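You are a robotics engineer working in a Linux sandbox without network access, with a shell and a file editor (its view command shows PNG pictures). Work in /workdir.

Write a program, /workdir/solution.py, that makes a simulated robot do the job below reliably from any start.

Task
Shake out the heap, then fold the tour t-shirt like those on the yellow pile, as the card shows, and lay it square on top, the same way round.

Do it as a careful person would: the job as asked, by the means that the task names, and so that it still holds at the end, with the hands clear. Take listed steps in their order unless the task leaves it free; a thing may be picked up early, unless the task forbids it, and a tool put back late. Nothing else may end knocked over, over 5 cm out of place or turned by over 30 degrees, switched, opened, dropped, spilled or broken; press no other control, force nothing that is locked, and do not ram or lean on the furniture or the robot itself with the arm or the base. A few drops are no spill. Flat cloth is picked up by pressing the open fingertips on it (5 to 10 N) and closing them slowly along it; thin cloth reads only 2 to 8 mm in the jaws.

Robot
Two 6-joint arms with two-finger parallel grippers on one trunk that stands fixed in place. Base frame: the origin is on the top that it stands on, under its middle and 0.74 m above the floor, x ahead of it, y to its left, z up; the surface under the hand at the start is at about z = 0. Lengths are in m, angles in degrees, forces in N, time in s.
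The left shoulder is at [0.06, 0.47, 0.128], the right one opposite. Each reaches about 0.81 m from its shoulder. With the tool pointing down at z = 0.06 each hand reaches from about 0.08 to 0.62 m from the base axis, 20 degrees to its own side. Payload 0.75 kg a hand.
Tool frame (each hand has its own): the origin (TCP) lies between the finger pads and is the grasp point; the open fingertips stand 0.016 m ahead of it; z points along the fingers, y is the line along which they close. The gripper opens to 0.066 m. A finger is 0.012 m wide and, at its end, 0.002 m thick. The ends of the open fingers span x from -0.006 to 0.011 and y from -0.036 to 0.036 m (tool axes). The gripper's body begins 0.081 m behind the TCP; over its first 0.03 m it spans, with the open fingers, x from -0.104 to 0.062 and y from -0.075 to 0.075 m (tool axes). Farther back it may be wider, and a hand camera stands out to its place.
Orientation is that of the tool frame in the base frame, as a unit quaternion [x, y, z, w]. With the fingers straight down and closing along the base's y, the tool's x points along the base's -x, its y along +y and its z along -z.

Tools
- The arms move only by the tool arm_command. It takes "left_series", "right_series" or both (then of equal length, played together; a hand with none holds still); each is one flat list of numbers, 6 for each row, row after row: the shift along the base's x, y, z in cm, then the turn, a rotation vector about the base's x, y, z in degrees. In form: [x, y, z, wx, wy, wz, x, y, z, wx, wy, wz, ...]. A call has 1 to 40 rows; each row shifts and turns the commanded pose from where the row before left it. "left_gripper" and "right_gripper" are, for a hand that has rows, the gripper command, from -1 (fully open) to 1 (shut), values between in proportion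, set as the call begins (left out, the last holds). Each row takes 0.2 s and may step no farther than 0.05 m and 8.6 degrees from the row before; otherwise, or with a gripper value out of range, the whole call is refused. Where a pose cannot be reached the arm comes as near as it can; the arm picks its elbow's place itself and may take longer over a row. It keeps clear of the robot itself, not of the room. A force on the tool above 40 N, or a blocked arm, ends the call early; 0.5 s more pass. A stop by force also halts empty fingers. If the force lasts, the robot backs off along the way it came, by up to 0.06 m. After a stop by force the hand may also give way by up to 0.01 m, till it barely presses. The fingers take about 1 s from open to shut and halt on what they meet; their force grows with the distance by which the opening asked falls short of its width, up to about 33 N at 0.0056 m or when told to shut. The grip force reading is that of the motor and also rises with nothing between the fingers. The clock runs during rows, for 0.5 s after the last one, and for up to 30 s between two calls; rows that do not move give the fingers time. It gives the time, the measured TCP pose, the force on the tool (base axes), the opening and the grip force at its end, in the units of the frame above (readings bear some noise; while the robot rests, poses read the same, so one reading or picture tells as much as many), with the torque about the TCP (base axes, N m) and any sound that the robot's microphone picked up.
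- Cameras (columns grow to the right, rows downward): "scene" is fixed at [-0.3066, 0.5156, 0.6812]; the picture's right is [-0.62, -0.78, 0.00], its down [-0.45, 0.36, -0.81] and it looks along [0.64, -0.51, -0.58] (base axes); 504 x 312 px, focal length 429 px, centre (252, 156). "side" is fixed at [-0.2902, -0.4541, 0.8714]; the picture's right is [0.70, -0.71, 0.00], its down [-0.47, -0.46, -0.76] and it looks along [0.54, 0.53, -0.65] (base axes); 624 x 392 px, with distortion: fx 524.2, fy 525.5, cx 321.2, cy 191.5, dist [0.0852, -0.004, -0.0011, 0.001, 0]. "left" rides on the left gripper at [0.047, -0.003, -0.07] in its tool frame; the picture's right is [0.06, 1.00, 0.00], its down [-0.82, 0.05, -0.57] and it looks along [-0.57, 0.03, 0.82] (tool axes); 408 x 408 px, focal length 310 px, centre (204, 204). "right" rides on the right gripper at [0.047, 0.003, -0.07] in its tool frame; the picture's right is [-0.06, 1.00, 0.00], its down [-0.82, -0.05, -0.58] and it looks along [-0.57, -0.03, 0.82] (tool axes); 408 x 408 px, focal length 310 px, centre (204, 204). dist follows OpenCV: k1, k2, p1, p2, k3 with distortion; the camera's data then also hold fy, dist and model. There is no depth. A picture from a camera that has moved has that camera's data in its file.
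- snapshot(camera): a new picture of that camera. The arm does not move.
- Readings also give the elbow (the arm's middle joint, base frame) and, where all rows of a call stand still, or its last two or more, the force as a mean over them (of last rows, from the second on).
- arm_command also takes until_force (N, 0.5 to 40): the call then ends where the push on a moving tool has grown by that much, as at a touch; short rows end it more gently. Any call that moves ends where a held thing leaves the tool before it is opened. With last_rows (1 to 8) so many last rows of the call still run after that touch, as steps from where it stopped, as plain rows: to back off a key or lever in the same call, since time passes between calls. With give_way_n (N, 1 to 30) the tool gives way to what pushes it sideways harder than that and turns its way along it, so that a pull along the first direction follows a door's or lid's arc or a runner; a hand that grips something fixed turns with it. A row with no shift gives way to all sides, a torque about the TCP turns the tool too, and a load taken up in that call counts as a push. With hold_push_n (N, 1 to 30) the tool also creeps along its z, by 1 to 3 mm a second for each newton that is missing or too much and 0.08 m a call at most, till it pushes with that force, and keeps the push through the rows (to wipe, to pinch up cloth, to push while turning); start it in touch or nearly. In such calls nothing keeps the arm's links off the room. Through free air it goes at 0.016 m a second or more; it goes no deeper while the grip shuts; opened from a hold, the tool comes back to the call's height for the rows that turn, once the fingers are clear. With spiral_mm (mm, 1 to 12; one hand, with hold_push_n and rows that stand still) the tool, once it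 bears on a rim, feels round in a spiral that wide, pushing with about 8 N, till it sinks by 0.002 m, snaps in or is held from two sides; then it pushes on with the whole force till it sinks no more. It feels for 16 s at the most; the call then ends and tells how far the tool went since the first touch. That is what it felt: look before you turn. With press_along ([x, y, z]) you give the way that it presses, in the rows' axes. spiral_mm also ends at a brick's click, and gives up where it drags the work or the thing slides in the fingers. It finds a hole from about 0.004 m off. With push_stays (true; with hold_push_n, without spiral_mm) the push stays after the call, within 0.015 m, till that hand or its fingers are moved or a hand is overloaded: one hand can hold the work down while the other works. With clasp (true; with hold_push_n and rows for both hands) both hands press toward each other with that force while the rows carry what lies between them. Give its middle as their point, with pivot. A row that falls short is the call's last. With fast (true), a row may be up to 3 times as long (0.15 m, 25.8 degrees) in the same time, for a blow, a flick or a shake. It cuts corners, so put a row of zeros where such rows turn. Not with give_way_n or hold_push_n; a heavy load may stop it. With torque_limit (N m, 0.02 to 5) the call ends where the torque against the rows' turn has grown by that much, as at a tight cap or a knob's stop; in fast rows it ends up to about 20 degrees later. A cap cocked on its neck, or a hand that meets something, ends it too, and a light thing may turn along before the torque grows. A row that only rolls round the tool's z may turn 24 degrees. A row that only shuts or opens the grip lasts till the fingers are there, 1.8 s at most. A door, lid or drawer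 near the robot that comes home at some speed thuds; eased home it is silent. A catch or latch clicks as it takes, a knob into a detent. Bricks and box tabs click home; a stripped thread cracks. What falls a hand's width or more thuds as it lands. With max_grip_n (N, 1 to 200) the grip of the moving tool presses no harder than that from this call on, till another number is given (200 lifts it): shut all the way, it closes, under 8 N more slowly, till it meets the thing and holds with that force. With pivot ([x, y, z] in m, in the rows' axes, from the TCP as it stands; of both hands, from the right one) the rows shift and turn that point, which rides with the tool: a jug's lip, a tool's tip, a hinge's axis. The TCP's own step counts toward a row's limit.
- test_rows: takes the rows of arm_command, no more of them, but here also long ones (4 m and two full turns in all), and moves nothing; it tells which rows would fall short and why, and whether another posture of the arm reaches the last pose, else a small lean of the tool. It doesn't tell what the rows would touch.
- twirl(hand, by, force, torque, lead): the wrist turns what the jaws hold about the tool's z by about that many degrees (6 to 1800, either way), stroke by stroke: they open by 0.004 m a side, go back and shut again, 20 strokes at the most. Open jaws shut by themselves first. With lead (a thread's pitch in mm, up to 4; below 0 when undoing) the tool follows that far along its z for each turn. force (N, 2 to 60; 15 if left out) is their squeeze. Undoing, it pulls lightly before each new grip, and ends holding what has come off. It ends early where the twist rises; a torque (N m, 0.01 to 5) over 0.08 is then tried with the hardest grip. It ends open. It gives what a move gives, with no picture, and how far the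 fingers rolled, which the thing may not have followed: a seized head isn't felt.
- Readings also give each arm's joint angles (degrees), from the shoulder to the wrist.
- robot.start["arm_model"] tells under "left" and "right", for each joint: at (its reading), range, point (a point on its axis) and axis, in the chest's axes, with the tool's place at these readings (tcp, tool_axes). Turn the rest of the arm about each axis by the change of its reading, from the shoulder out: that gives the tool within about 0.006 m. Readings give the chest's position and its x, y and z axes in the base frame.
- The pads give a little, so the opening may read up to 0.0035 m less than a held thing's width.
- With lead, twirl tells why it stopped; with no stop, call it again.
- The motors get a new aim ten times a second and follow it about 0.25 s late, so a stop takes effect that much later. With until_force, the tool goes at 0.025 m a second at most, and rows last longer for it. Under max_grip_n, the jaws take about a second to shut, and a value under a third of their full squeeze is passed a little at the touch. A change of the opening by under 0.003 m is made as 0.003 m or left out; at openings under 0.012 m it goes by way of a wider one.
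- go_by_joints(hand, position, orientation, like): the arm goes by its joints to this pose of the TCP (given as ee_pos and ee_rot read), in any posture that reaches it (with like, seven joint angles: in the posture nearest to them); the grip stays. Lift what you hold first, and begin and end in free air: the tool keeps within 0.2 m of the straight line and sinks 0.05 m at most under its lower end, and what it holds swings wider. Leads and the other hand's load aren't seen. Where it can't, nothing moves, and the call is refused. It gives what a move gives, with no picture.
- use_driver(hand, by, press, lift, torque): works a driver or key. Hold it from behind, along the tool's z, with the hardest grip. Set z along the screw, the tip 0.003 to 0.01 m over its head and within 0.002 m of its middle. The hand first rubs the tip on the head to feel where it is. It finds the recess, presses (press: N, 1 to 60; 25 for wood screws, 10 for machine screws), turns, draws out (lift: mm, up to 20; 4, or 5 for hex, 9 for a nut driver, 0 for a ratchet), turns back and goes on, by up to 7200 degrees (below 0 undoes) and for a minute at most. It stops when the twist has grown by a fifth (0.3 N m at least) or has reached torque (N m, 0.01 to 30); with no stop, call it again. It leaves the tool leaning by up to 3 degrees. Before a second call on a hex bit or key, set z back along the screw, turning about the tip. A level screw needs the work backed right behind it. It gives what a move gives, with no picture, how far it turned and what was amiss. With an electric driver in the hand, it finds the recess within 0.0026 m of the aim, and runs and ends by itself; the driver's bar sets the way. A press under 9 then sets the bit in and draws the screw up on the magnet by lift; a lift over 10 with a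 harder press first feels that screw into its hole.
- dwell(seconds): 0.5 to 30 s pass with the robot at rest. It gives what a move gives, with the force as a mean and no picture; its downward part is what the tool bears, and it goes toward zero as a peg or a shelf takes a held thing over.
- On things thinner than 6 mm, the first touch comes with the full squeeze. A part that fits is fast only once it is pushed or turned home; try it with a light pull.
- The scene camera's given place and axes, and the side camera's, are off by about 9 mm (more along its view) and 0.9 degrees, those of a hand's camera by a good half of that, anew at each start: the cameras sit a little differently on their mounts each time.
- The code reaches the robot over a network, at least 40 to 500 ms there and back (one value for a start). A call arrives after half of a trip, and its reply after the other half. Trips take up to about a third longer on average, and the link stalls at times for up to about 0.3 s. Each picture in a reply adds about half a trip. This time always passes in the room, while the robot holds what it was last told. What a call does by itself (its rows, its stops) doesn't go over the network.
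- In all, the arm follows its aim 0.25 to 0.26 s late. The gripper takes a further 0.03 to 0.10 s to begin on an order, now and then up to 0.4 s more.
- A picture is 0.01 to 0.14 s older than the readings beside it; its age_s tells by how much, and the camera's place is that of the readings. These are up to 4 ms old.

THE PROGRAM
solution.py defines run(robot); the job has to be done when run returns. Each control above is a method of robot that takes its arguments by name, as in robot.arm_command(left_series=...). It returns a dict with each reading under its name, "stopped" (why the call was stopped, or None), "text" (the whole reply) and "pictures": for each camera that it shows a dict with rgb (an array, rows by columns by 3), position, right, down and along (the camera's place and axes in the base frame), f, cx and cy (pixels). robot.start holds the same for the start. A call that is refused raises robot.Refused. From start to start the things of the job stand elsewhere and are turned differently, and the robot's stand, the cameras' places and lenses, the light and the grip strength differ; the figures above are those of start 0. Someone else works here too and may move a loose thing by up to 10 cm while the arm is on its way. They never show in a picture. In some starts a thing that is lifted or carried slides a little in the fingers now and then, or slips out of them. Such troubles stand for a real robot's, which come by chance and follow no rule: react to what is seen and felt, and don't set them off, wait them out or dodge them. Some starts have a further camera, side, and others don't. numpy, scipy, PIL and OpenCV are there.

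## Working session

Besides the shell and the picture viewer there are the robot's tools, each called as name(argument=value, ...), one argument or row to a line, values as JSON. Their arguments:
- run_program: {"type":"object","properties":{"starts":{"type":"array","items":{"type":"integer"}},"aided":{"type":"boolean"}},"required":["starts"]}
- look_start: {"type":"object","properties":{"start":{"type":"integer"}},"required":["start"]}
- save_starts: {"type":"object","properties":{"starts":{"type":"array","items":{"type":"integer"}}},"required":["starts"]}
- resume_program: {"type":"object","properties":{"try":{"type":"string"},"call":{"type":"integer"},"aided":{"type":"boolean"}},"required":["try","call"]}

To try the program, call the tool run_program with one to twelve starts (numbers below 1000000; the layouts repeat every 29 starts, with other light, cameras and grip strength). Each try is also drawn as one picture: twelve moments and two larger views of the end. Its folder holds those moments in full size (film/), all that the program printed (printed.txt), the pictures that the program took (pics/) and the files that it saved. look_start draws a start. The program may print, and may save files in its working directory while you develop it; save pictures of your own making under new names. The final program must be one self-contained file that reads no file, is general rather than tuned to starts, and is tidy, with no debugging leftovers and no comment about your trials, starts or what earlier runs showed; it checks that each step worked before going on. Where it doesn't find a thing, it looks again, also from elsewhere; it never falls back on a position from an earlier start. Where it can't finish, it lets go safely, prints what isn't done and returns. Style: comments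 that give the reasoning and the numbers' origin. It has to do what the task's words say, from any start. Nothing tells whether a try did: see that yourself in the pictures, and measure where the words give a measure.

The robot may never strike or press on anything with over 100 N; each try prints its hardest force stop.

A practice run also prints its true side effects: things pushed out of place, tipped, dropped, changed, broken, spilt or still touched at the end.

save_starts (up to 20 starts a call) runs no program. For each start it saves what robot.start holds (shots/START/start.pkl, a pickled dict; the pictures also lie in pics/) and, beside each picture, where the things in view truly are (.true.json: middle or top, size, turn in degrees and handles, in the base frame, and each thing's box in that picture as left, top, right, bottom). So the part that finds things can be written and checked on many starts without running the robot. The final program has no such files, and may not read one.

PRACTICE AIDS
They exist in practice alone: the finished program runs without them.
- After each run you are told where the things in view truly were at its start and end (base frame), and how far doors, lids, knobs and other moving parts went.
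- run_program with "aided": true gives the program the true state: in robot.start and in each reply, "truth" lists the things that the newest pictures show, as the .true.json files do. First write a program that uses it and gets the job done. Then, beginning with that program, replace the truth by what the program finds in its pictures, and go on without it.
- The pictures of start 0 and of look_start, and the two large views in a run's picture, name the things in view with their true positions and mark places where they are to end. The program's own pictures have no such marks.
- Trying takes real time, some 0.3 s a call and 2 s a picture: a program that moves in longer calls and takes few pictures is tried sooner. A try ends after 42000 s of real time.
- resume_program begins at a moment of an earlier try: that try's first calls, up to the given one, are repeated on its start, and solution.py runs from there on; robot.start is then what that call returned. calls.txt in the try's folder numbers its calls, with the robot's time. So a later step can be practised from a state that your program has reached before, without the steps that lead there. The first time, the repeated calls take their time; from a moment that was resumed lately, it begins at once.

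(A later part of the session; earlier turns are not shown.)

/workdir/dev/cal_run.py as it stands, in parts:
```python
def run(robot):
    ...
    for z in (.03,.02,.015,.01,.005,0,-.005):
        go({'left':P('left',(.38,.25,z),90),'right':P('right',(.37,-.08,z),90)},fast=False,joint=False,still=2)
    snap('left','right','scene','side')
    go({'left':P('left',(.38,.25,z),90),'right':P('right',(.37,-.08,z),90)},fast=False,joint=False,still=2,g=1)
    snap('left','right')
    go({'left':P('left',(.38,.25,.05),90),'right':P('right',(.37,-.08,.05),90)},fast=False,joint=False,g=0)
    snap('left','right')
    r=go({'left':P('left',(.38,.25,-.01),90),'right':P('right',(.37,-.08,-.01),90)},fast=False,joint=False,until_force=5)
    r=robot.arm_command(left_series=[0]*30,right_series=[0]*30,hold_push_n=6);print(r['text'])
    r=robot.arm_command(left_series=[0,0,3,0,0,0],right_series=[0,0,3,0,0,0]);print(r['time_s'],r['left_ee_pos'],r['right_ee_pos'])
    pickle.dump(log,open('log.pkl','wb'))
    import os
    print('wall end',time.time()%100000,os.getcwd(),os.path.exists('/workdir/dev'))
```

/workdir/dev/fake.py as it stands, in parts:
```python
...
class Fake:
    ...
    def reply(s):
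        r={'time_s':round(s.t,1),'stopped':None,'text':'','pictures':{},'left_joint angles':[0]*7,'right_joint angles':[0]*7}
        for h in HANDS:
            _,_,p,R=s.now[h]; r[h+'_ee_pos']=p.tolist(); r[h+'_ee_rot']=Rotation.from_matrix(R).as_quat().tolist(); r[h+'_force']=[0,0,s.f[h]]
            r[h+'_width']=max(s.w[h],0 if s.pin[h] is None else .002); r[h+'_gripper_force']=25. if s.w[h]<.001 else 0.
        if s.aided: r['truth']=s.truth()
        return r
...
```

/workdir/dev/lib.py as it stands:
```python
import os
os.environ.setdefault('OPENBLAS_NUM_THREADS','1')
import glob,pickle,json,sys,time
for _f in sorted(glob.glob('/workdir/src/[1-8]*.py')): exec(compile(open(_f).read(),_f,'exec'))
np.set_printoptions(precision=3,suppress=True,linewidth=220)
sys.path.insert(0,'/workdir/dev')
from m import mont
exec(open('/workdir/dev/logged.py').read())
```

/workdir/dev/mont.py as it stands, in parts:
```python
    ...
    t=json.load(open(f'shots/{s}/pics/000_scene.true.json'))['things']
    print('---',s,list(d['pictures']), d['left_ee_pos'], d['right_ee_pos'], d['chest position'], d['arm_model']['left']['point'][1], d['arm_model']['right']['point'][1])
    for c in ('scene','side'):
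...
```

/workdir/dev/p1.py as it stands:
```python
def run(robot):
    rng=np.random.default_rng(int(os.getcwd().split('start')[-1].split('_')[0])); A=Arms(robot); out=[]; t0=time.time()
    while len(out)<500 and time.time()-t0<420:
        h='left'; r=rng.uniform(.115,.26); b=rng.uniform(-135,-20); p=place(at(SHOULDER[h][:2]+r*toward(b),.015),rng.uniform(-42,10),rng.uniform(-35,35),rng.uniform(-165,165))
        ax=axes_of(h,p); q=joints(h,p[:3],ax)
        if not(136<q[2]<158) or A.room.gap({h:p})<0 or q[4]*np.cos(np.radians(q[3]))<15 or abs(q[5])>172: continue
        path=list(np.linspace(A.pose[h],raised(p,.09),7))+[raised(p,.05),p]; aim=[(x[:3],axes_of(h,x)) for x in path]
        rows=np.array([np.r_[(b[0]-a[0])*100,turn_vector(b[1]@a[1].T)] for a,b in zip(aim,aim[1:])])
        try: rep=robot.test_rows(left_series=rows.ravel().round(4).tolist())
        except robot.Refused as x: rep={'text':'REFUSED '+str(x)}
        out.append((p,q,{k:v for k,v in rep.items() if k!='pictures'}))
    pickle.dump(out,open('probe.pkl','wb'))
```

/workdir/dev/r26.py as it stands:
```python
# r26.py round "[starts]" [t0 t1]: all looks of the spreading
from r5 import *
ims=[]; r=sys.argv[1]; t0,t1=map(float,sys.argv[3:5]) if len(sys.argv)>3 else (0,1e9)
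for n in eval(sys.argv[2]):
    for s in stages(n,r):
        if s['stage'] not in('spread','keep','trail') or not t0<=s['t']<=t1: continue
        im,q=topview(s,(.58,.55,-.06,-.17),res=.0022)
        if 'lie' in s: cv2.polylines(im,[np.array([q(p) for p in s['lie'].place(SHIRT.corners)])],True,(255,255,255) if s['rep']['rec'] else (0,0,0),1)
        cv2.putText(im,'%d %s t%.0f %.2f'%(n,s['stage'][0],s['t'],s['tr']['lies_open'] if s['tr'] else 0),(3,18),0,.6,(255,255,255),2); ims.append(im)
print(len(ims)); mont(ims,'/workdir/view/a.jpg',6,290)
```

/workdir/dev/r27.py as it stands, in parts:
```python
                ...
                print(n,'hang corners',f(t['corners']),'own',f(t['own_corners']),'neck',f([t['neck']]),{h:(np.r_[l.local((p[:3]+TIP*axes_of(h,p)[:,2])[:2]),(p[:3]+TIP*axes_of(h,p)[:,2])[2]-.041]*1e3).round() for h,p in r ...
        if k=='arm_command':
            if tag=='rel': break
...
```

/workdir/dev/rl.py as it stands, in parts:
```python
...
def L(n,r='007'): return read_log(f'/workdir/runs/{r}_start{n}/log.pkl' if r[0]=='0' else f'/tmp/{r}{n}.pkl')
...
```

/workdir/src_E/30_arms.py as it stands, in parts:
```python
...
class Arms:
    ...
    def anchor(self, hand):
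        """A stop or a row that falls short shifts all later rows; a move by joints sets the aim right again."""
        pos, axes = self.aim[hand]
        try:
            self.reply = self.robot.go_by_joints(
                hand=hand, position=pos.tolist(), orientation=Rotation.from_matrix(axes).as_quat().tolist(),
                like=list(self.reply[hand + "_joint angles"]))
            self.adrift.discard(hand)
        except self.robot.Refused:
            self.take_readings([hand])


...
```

View /workdir/view/a.jpg

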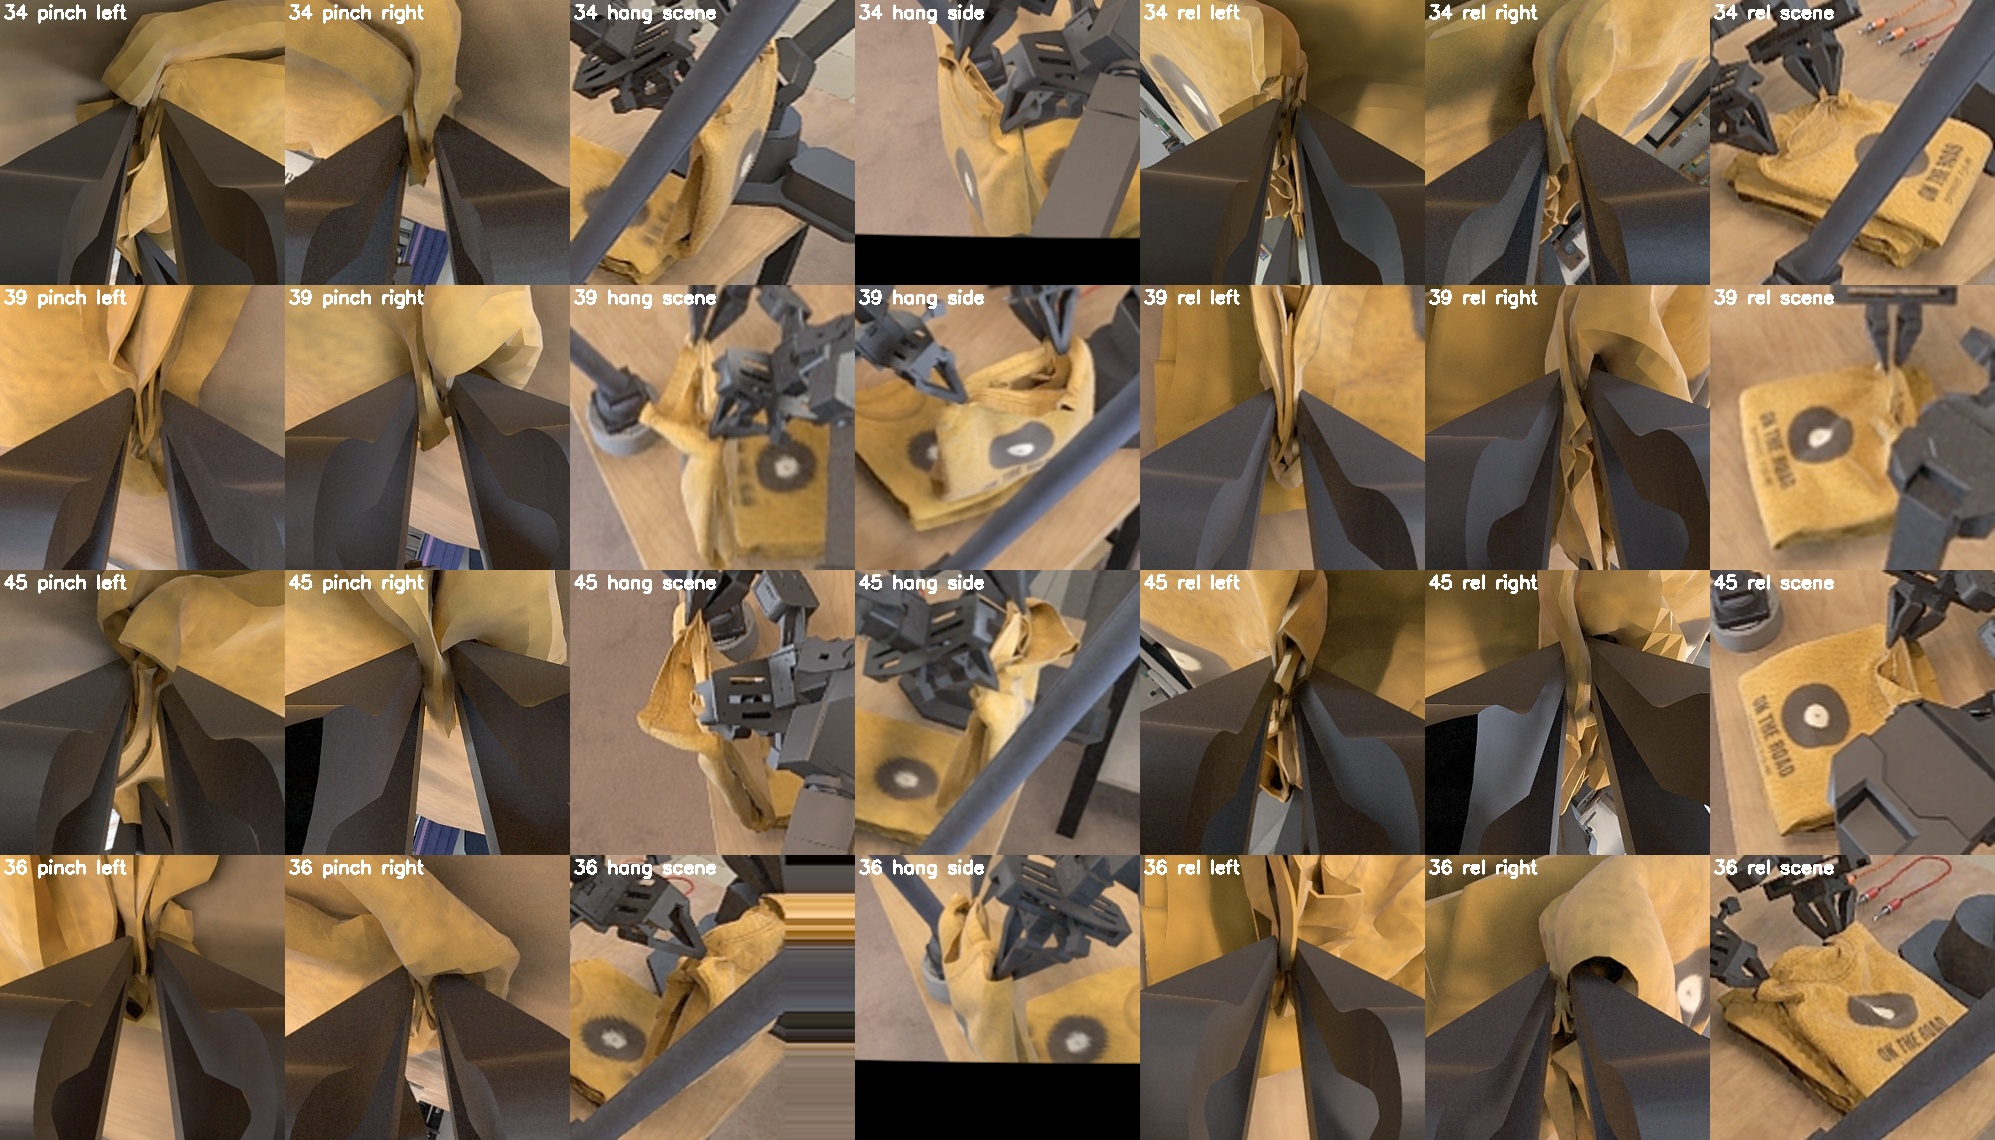

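```bash
cd /workdir; grep -n -i -A22 "def stroke\|def smooth\|def mend" src_scoop/76_stack.py | head -80; ls runs | tail -22; cat dev/xh2.py dev/xe.py; ls st; cat dev/build.py dev/logged.py
```

```text
012_start1
013_start1
014_start21
015_start21
016_start21
017_start21
018_start21
019_start21
020_start0
020_start28
021_start29
021_start34
021_start36
021_start39
021_start41
021_start42
021_start43
021_start45
021_start46
021_start49
021_start54
021_start57
def mm(x): return (np.asarray(x)*1e3).round().astype(int).tolist()
class Counted(Logged):
    n=0
    def put(s,kind,a,r):
        if kind!='start': s.n+=1
        Logged.put(s,kind,a,r)
def restore(robot,path):
    D=pickle.load(open(path,'rb')); R=Counted(robot); R.n=D['n']; start=dict(robot.start); start['pictures']={k:None for k in D['errors']}; R.start=start
    if 'left_ee_pos' not in start: start.update(D['reply'])
    J=Job(R); A=J.arms; A.calibration.errors=D['errors']; J.eyes.wood=D['wood']; A.aim=D['aim']; A.opening=D['opening']; A.update_poses(); J.hands.pinched,J.hands.held=D['pinched'],D['held']
    p=D['pile']; P=Pile.__new__(Pile); P.lie=Lie(p['origin'],p['way']); P.width,P.length,P.height=p['size']; P.label=p['label']; T=Table.__new__(Table); T.pile=P; T.space=p['space'].astype(np.float32); T.layout=Lie(*p['layout'])
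    card=(T.space<0)&~P.mask(.02)&(GRID[...,0]>.4)&(abs(GRID[...,1])<.4); foot=GRID[::4,::4][card[::4,::4]]
    T.room=Room([at(q+(.34*z,0),z) for z in np.arange(0,.28,.018) for q in foot]+[at(q,P.height) for q in GRID[::4,::4][P.mask(0)[::4,::4]]]); J.table=T; A.room=T.room
    R.note('cal',fit=(0,0),errors=D['errors'],wood=D['wood']); R.note('pile',**p); J.V=D['V']; J.R=R
    def save(name):
        pickle.dump({**D,'n':R.n,'aim':A.aim,'opening':A.opening,'pinched':J.hands.pinched,'held':J.hands.held,'V':J.V,'reply':{k:v for k,v in A.reply.items() if k!='pictures'}},open(name+'.pkl','wb')); print('saved',name,R.n,'t%.0f'%R.t)
    J.save=save; return J
def shot(J,tag,*cams):
    J.eyes.snap(*cams); J.R.note('look',tag,truth=J.R.truth.get('tour t-shirt'),pose=dict(J.arms.pose),w={h:J.arms.width(h) for h in HANDS})
def look(J,tag,z=BUNDLE_EDGE):
    p=J.look(z); shot(J,tag,*J.eyes.fixed); return p
def measured(J,h):
    r=J.arms.reply; return J.arms.calibration.true_tool(h,np.array(r[h+'_ee_pos'],float),Rotation.from_quat(r[h+'_ee_rot']).as_matrix())
def end(J,S):
    try: r=S.misses(); print('off%s th%d out%s'%(mm(r[0]),r[1]*1e3,mm(r[2])))
    except Trouble as x: print(x)
    shot(J,'end',*J.eyes.fixed)
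def run(robot):
    import traceback
    cv2.setNumThreads(1); np.set_printoptions(precision=3,suppress=True,linewidth=200)
    try: experiment(restore(robot,STATE))
    except Exception: print(traceback.format_exc()[-700:])
STATE='/workdir/st/h18.pkl'; SLACK=.015
def experiment(J):
    class B: lie=Lie(*J.V['b'])
    E=J.V['size']-.002; S=Stacker(J); A=J.arms; g=.070; J.hands.pinch=lambda s:0
    m=S.lift(B,E,g); lg=J.hands.let_go
    def lg2(*a,**k):
        if A.holds('left'): shot(J,'jaw lay',*HANDS); shot(J,'lift','scene','side'); J.save('down')
        lg(*a,**k)
    J.hands.let_go=lg2
    S.hanging=lambda:(shot(J,'hang',*J.eyes.fixed),J.save('hang')); S.lay(m,E,E-g); end(J,S); J.save('laid')
b14.pkl
b15.pkl
h18.pkl
s21.pkl
# usage: build.py runfile  -> solution.py (dev build)
import glob,sys
s=''.join(open(f).read()+'\n\n' for f in sorted(glob.glob('/workdir/src/[1-8]*.py')))
s+=open('/workdir/dev/logged.py').read()+''.join(open('/workdir/dev/'+f).read() for f in sys.argv[1:])
s='import os\nos.environ.setdefault("OPENBLAS_NUM_THREADS","1")\n'+s
open('/workdir/solution.py','w').write(s); compile(s,'s','exec')
import os,pickle,time
class Logged:
    """Wraps the robot: every call goes to log.pkl (a stream of pickles)."""
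    def __init__(s,robot,path='log.pkl'):
        s.r=robot; s.start=robot.start; s.Refused=robot.Refused; s.f=open(path,'wb'); s.truth={}; s.t=0; s.until=1e18; s.put('start',{},robot.start)
    def put(s,kind,args,r):
        s.t=r.get('time_s',s.t); r=dict(r)
        for t in r.get('truth') or []:
            k=t['name']
            if not(k.startswith('folded') and t['centre'][2]<.02): s.truth[k]=t
        r['pictures']={k:{**p,'rgb':cv2.imencode('.jpg',np.ascontiguousarray(p['rgb']),[1,98,cv2.IMWRITE_JPEG_SAMPLING_FACTOR,cv2.IMWRITE_JPEG_SAMPLING_FACTOR_444])[1]} for k,p in (r.get('pictures') or {}).items()}
        pickle.dump((kind,s.t,time.time(),args,r),s.f); s.f.flush()
    def note(s,*a,**k):
        pickle.dump(('note',s.t,time.time(),a,k),s.f); s.f.flush()
    def __getattr__(s,name):
        fn=getattr(s.r,name)
        def call(**k):
            if time.time()>s.until: raise TimeoutError('wall')
            r=fn(**k); s.put(name,k,r); return r
        return call
def read_log(path):
    f=open(path,'rb'); o=[]
    while True:
        try: e=pickle.load(f)
        except Exception: return o
        if e[0]!='note':
            for p in e[4]['pictures'].values(): p['rgb']=cv2.imdecode(p['rgb'],1)
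        o.append(e)
```

```bash
cd /workdir; tail -30 runs/017_start21/solution.py; cat runs/017_start21/printed.txt; cat runs/018_start21/printed.txt runs/019_start21/printed.txt; cd dev; python3 xv.py 017; python3 - <<'E'
from rl import *
for r in('017','018','019'):
    G=L(21,r); print(r,'wall',(G[-1][2]-G[0][2])/60,'sim',G[0][1],G[-1][1])
E
```

```text
    J.save=save; return J
def shot(J,tag,*cams):
    J.eyes.snap(*cams); J.R.note('look',tag,truth=J.R.truth.get('tour t-shirt'),pose=dict(J.arms.pose),w={h:J.arms.width(h) for h in HANDS})
def look(J,tag,z=BUNDLE_EDGE):
    p=J.look(z); shot(J,tag,*J.eyes.fixed); return p
def measured(J,h):
    r=J.arms.reply; return J.arms.calibration.true_tool(h,np.array(r[h+'_ee_pos'],float),Rotation.from_quat(r[h+'_ee_rot']).as_matrix())
def end(J,S):
    try: r=S.misses(); print('off%s th%d out%s'%(mm(r[0]),r[1]*1e3,mm(r[2])))
    except Trouble as x: print(x)
    shot(J,'end',*J.eyes.fixed)
def run(robot):
    import traceback
    cv2.setNumThreads(1); np.set_printoptions(precision=3,suppress=True,linewidth=200)
    try: experiment(restore(robot,STATE))
    except Exception: print(traceback.format_exc()[-700:])
STATE='/workdir/st/b15.pkl'; SLACK=.015
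def experiment(J):
    class B: lie=Lie(*J.V['b']); patch=type('P',(),dict(mask=J.V['mask']))
    E=J.V['size']; S=Stacker(J); A=J.arms; g=.028
    m=S.lift(B,E,g); print('w',[round(A.width(h)*1e3,1) for h in HANDS],[A.reply[h+'_force'] for h in HANDS]); shot(J,'jaw shut',*HANDS)
    S.hanging=lambda:shot(J,'hang',*J.eyes.fixed); S.lay(m,E,E-g-.006)
    land=J.hands.land
    def land2(sp):
        r=land(sp); print('landed',A.pose['right'],measured(J,'right')[0],A.reply['right_force']); return r
    J.hands.land=land2
    for k in range(3):
        off,th,out=S.misses(); shot(J,'end',*J.eyes.fixed); short=np.clip(out[3]-.004,0,.01)-off[1]; print('off%s th%d out%s short%d'%(mm(off),th*1e3,mm(out),short*1e3)); J.save('laid%d'%k)
        if k==2 or (k and short<.007): break
        S.draw_forward(off,max(short,.012)); print('stroked',A.pose['right'],measured(J,'right')[0],A.reply['right_force']); shot(J,'jaw lay','right')
w [6.8, 7.2] [[-2.5, 1.5, 10.6], [-2.0, 2.7, 9.5]]
off[8, -13] th34 out[0, -1, 12, 7] short16
saved laid0 129 t228
landed [ 0.173 -0.236  0.065  0.     0.    56.27 ] [ 0.174 -0.239  0.071] [0.7, 1.0, 3.3]
stroked [ 0.195 -0.233  0.065  0.     0.    56.27 ] [ 0.189 -0.237  0.066] [-4.0, -3.2, 3.2]
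off[9, -8] th33 out[0, -1, 14, 10] short14
saved laid1 139 t238
landed [ 0.178 -0.236  0.065  0.     0.    55.302] [ 0.178 -0.235  0.073] [-0.9, 0.6, 2.7]
stroked [ 0.198 -0.233  0.065  0.     0.    55.302] [ 0.194 -0.237  0.068] [-3.6, -3.1, 0.2]
off[9, -6] th31 out[0, -1, 15, 12] short13
saved laid2 149 t247
l w56.2 out z3.9 v-15 in z10.3 v-71 F[1, 0, 14] r w55.9 out z4.9 v-17 in z11.8 v-69 F[0, 1, 8] 
l w39.6 out z3.9 v-25 in z10.4 v-64 F[1, -2, 12] r w39.3 out z5.0 v-27 in z11.6 v-64 F[-1, -6, 8] 
l w23.5 out z4.1 v-34 in z10.5 v-57 F[3, 0, 13] r w23.9 out z5.2 v-34 in z11.6 v-56 F[-1, -6, 8] 
l w8.2 out z5.4 v-46 in z8.3 v-54 F[4, -3, 13] r w7.5 out z7.4 v-43 in z10.0 v-49 F[-1, -8, 9] 
{'left': array([  0.374,   0.097,   0.016,   7.748, -21.865, 130.752]), 'right': array([  0.241,   0.091,   0.016,   5.344, -35.127,  45.297])}
saved held 123 t208
^^^^^^^
  File "solution.py", line 1822, in experiment
    J.save('held'); S.hanging=lambda:(shot(J,'hang',*J.eyes.fixed),J.save('hang')); S.lay(m,E,E-g); end(J,S); J.save('laid')
                                                                                    ~~~~~^^^^^^^^^
  File "solution.py", line 1664, in lay
    self.hands.check(*HANDS)
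    ~~~~~~~~~~~~~~~~^^^^^^^^
  File "solution.py", line 1113, in check
    raise Trouble(self.arms.reply["stopped"] or "the cloth has slipped out")
<run_path>.Trouble: stopped in row 7 (left hand): the force on the tool passed its limit at 46 N (the readings are from after the stop) (hand on the other arm); the commanded pose is now the measured one

saved hang 126 t213
saved down 131 t216
off[2, -17] th34 out[3, 19, 16, -6]
saved laid 138 t227
corners [[101, 89, 26], [-86, 119, 6], [-86, -105, 11], [111, -99, 18]] hem [[-25, 118, 21], [14, 63, 18]] neck [[-6, 80, 26]] top 40
corners [[105, 90, 13], [-86, 120, 5], [-86, -104, 14], [111, -98, 8]] hem [[-23, 120, 20], [18, 66, 14]] neck [[-2, 87, 18]] top 38
corners [[63, 134, 7], [-86, 121, 4], [-85, -104, 16], [111, -98, 9]] hem [[-23, 121, 20], [19, 69, 15]] neck [[-2, 89, 16]] top 39
017 wall 15.922309271494548 sim 197.0 247.2
018 wall 3.9007492939631145 sim 197.0 210.2
019 wall 8.213384783267974 sim 207.8 227.4
```

View /workdir/view/a.jpg

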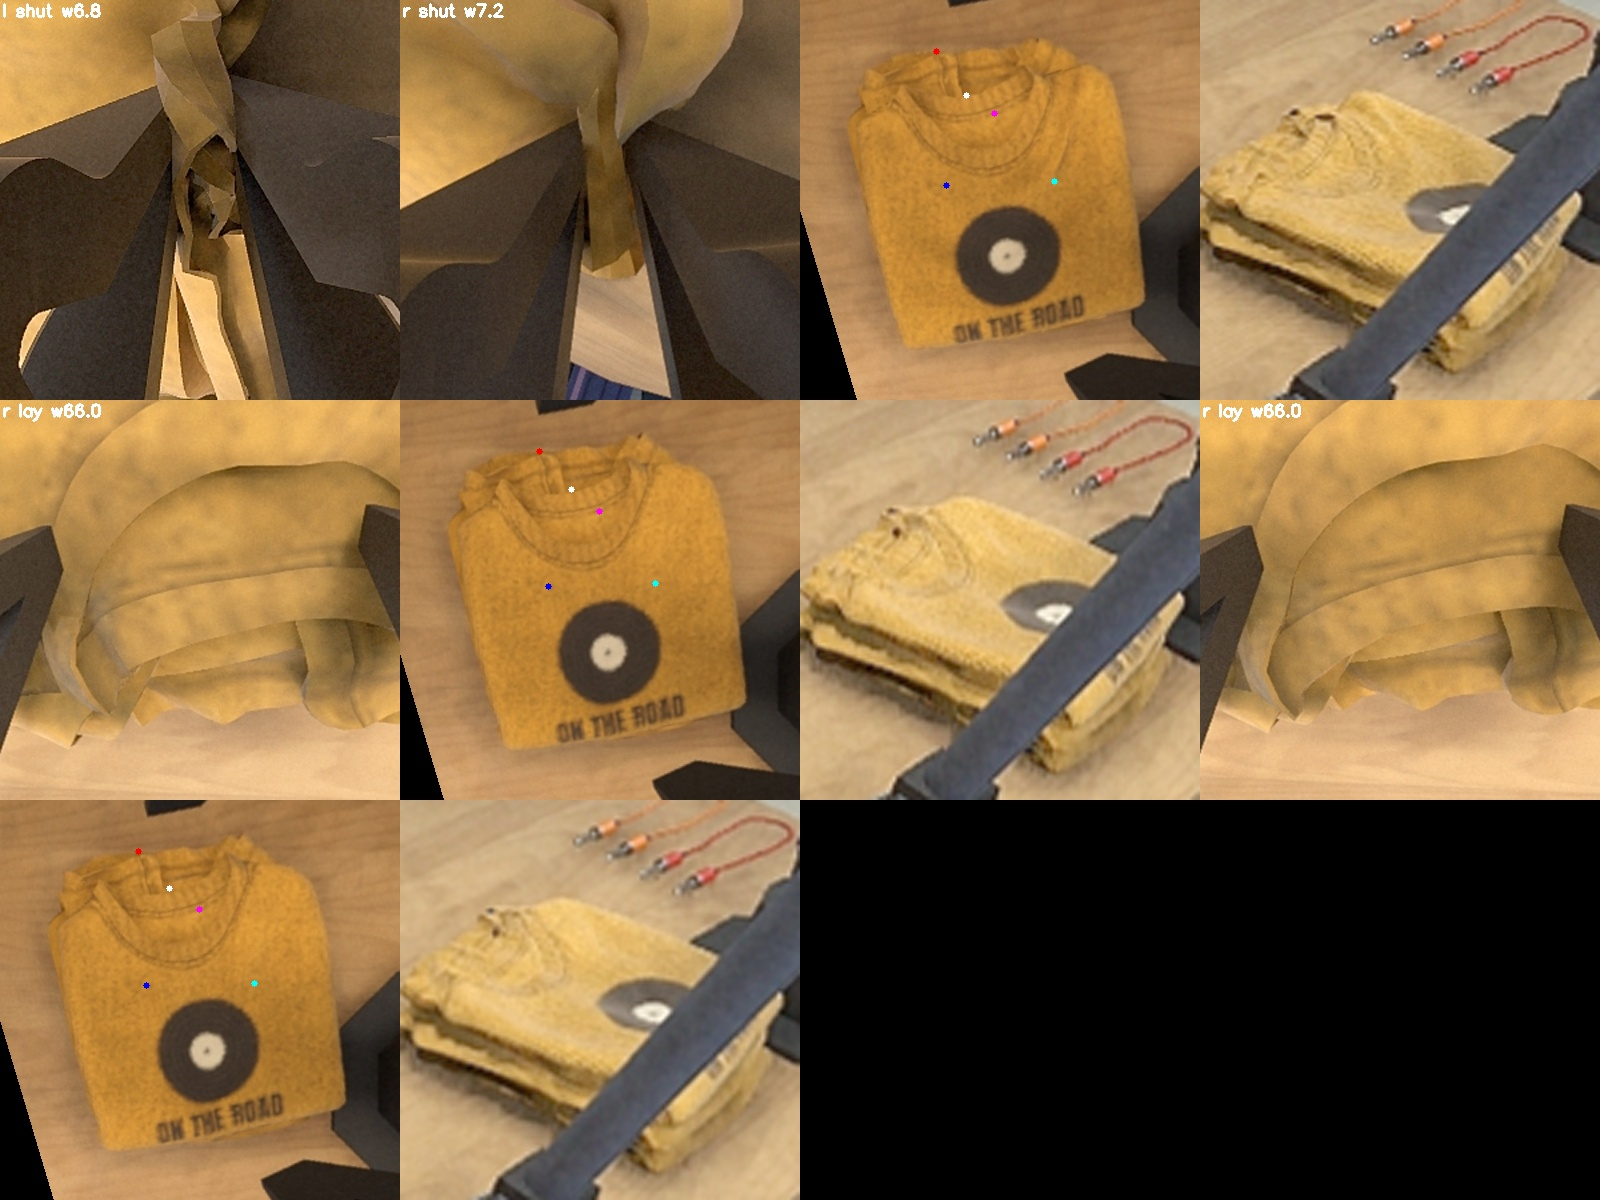

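```bash
cd /workdir/dev; python3 r26.py 021 "[43,46]" 30 340
```

```text
30
```

View /workdir/view/a.jpg

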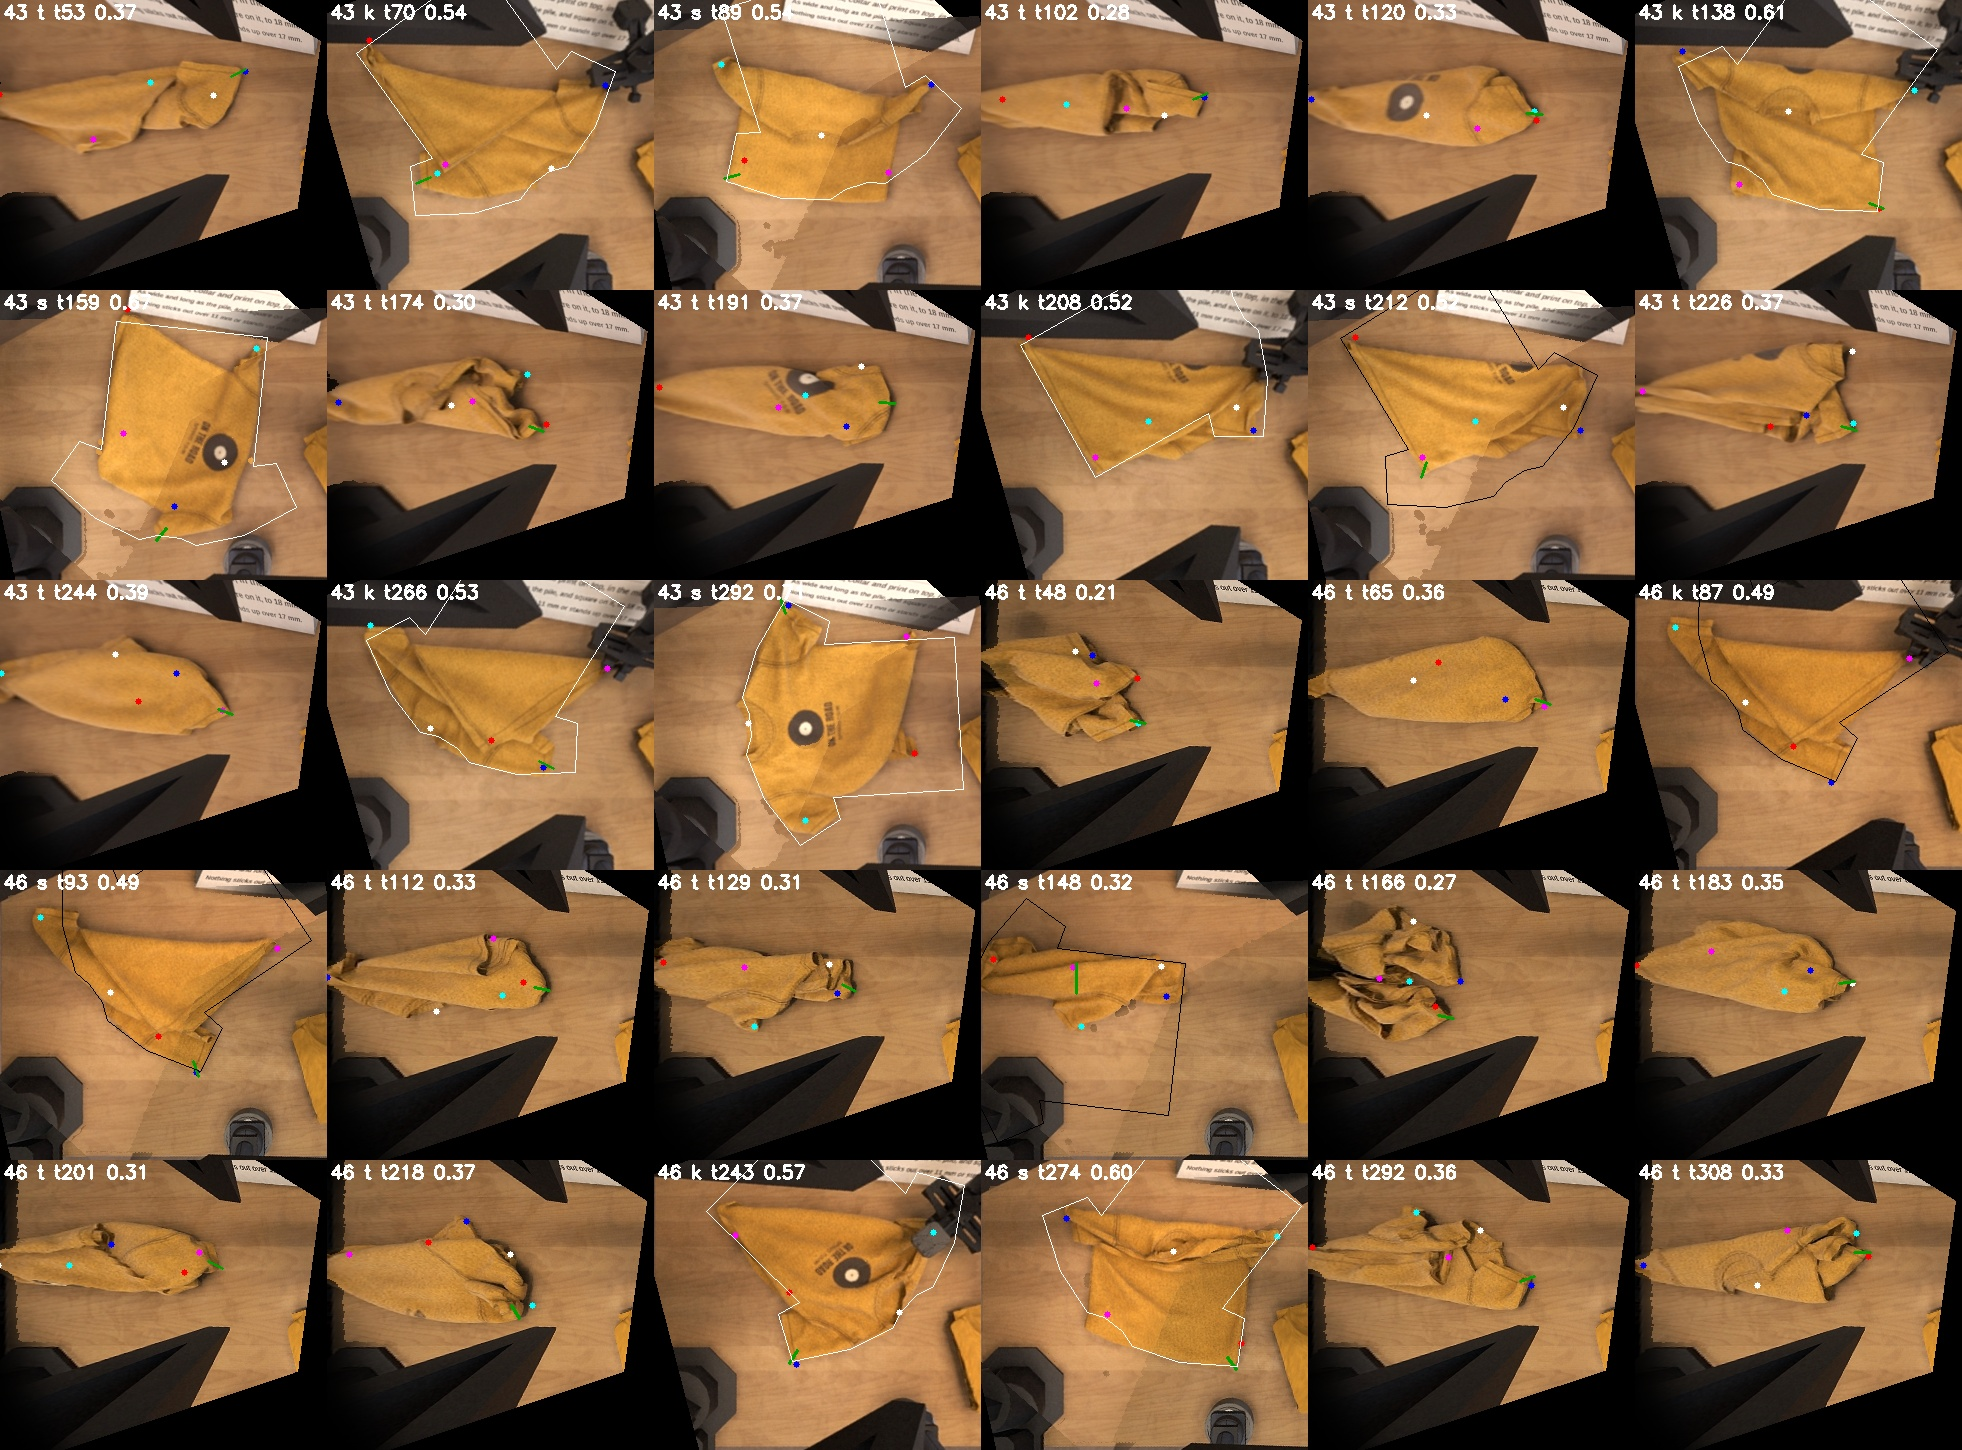

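```bash
cd /workdir/dev; python3 - <<'E'
from rl import *
G=L(49,'021')
for k,t,w,a,r in G:
    if 70<t<170 and k in('arm_command','go_by_joints'):
        tx=r['text']; i=tx.find('time_s'); 
        if 'reach' in tx or r['stopped'] or k=='go_by_joints' or t<95: print(round(t,1),k,len(a.get('left_series',a.get('right_series',[])))//6,tx[:i][:420].replace('\n',' '),'L',r['left_ee_pos'],r['left_joint angles'],'R',r['right_ee_pos'],r['right_joint angles'])
    if 60<t<100 and k=='note' and a[0]=='pinch': print(t,r)
E
python3 r26.py 021 "[49,42,54]" 55 185
```

```text
73.2 arm_command 16  L [0.1905, 0.3137, 0.0179] [57.6, -11.9, 0.0, 148.5, -10.9, 44.1, -68.4] R [0.4179, -0.0512, 0.0235] [49.1, 47.1, 0.0, 55.5, 1.1, 78.0, 60.0]
75.2 arm_command 4  L [0.193, 0.3109, 0.0181] [57.5, -11.7, 0.0, 148.2, -11.2, 43.5, -68.0] R [0.4178, -0.0513, 0.0233] [49.1, 47.1, 0.0, 55.5, 1.1, 78.0, 60.0]
75.2 {'w': {'left': 0.002}, 'pose': {'left': array([ 0.187,  0.319,  0.013, -0.967,  5.922, 80.726]), 'right': array([ 0.42 , -0.05 ,  0.024,  0.   ,  0.   , 60.683])}}
79.5 arm_command 15  L [0.3367, 0.3781, 0.3937] [20.5, -3.5, 0.0, 60.9, -3.8, 123.2, -144.6] R [0.3089, -0.0788, 0.3864] [57.1, 15.3, 0.0, 40.6, 1.0, 100.9, 101.7]
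81.4 arm_command 22  L [0.2152, 0.3619, 0.3687] [38.1, -25.2, 0.0, 86.7, -3.5, 118.7, -137.1] R [0.1125, -0.0783, 0.3757] [81.9, 18.1, 0.0, 34.8, 1.2, 125.3, 135.7]
83.3 arm_command 4  L [0.2135, 0.364, 0.3891] [38.2, -23.5, 0.0, 80.9, -4.0, 123.0, -137.1] R [0.1123, -0.0796, 0.3748] [81.9, 18.1, 0.0, 35.0, 1.2, 125.7, 135.9]
84.7 go_by_joints 0  L [0.2137, 0.3639, 0.3896] [38.2, -23.4, 0.0, 80.7, -4.0, 123.1, -137.2] R [0.4227, -0.053, 0.1389] [48.3, 44.1, 0.0, 39.0, 2.0, 96.1, 99.8]
85.8 arm_command 16  L [0.2067, 0.3591, 0.414] [41.9, -22.8, 0.0, 74.7, -5.5, 125.6, -111.2] R [0.3926, -0.0483, 0.1709] [49.8, 34.6, 0.0, 50.0, 5.1, 90.0, 103.6]
91.2 go_by_joints 0  L [0.3775, 0.3091, 0.4827] [21.6, -8.1, 0.0, 54.8, -170.5, -95.9, -18.3] R [0.3919, -0.0485, 0.1709] [49.9, 34.5, 0.0, 50.3, 5.1, 89.9, 104.0]
128.6 arm_command 9  L [0.1712, 0.2586, 0.1183] [59.0, -25.9, 0.0, 137.4, -175.4, -58.0, -34.2] R [0.4782, -0.2969, 0.0217] [40.2, 30.2, 0.0, 99.2, -50.3, 63.2, 103.1]
130.9 go_by_joints 0  L [0.1744, 0.269, 0.2359] [56.3, -31.2, 0.0, 118.1, -175.2, -82.9, -32.0] R [0.4556, -0.2713, 0.1174] [44.6, 19.1, 0.0, 96.3, -45.5, 72.9, 90.9]
131.7 go_by_joints 0  L [0.174, 0.2695, 0.2354] [56.3, -31.2, 0.0, 118.2, -175.2, -82.9, -32.0] R [0.4542, -0.2713, 0.1166] [44.6, 19.1, 0.0, 96.2, -45.0, 73.0, 90.9]
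145.5 arm_command 35  L [0.3193, -0.0545, 0.5778] [63.1, 12.6, 0.0, 49.0, -175.3, -20.7, -65.4] R [0.2816, -0.3262, 0.2983] [31.3, -15.7, 0.0, 93.3, 2.3, 103.8, 88.0]
147.1 arm_command 4  L [0.3226, -0.0557, 0.616] [62.7, 22.8, 0.0, 24.2, -175.9, -34.6, -65.1] R [0.2816, -0.3262, 0.2983] [31.3, -15.7, 0.0, 93.3, 2.3, 103.8, 88.0]
151.7 go_by_joints 0  L [0.3639, 0.4327, 0.1473] [9.5, -7.6, 0.0, 114.4, -3.9, 73.4, 121.0] R [0.2815, -0.3264, 0.2983] [31.3, -15.8, 0.0, 93.3, 2.3, 103.8, 88.0]
153.5 arm_command 10  L [0.3572, 0.4304, 0.2312] [10.1, -10.8, 0.0, 101.5, -3.7, 90.1, 103.9] R [0.2208, -0.3769, 0.3489] [10.8, -23.2, 0.0, 92.3, 21.2, 121.7, 175.0]
155.0 go_by_joints 0  L [0.3571, 0.4306, 0.2315] [10.1, -10.8, 0.0, 101.4, -3.8, 90.2, 103.8] R [0.2059, -0.2368, 0.3774] [45.1, -15.6, 0.0, 79.2, 19.0, 108.6, 153.9]
21
```

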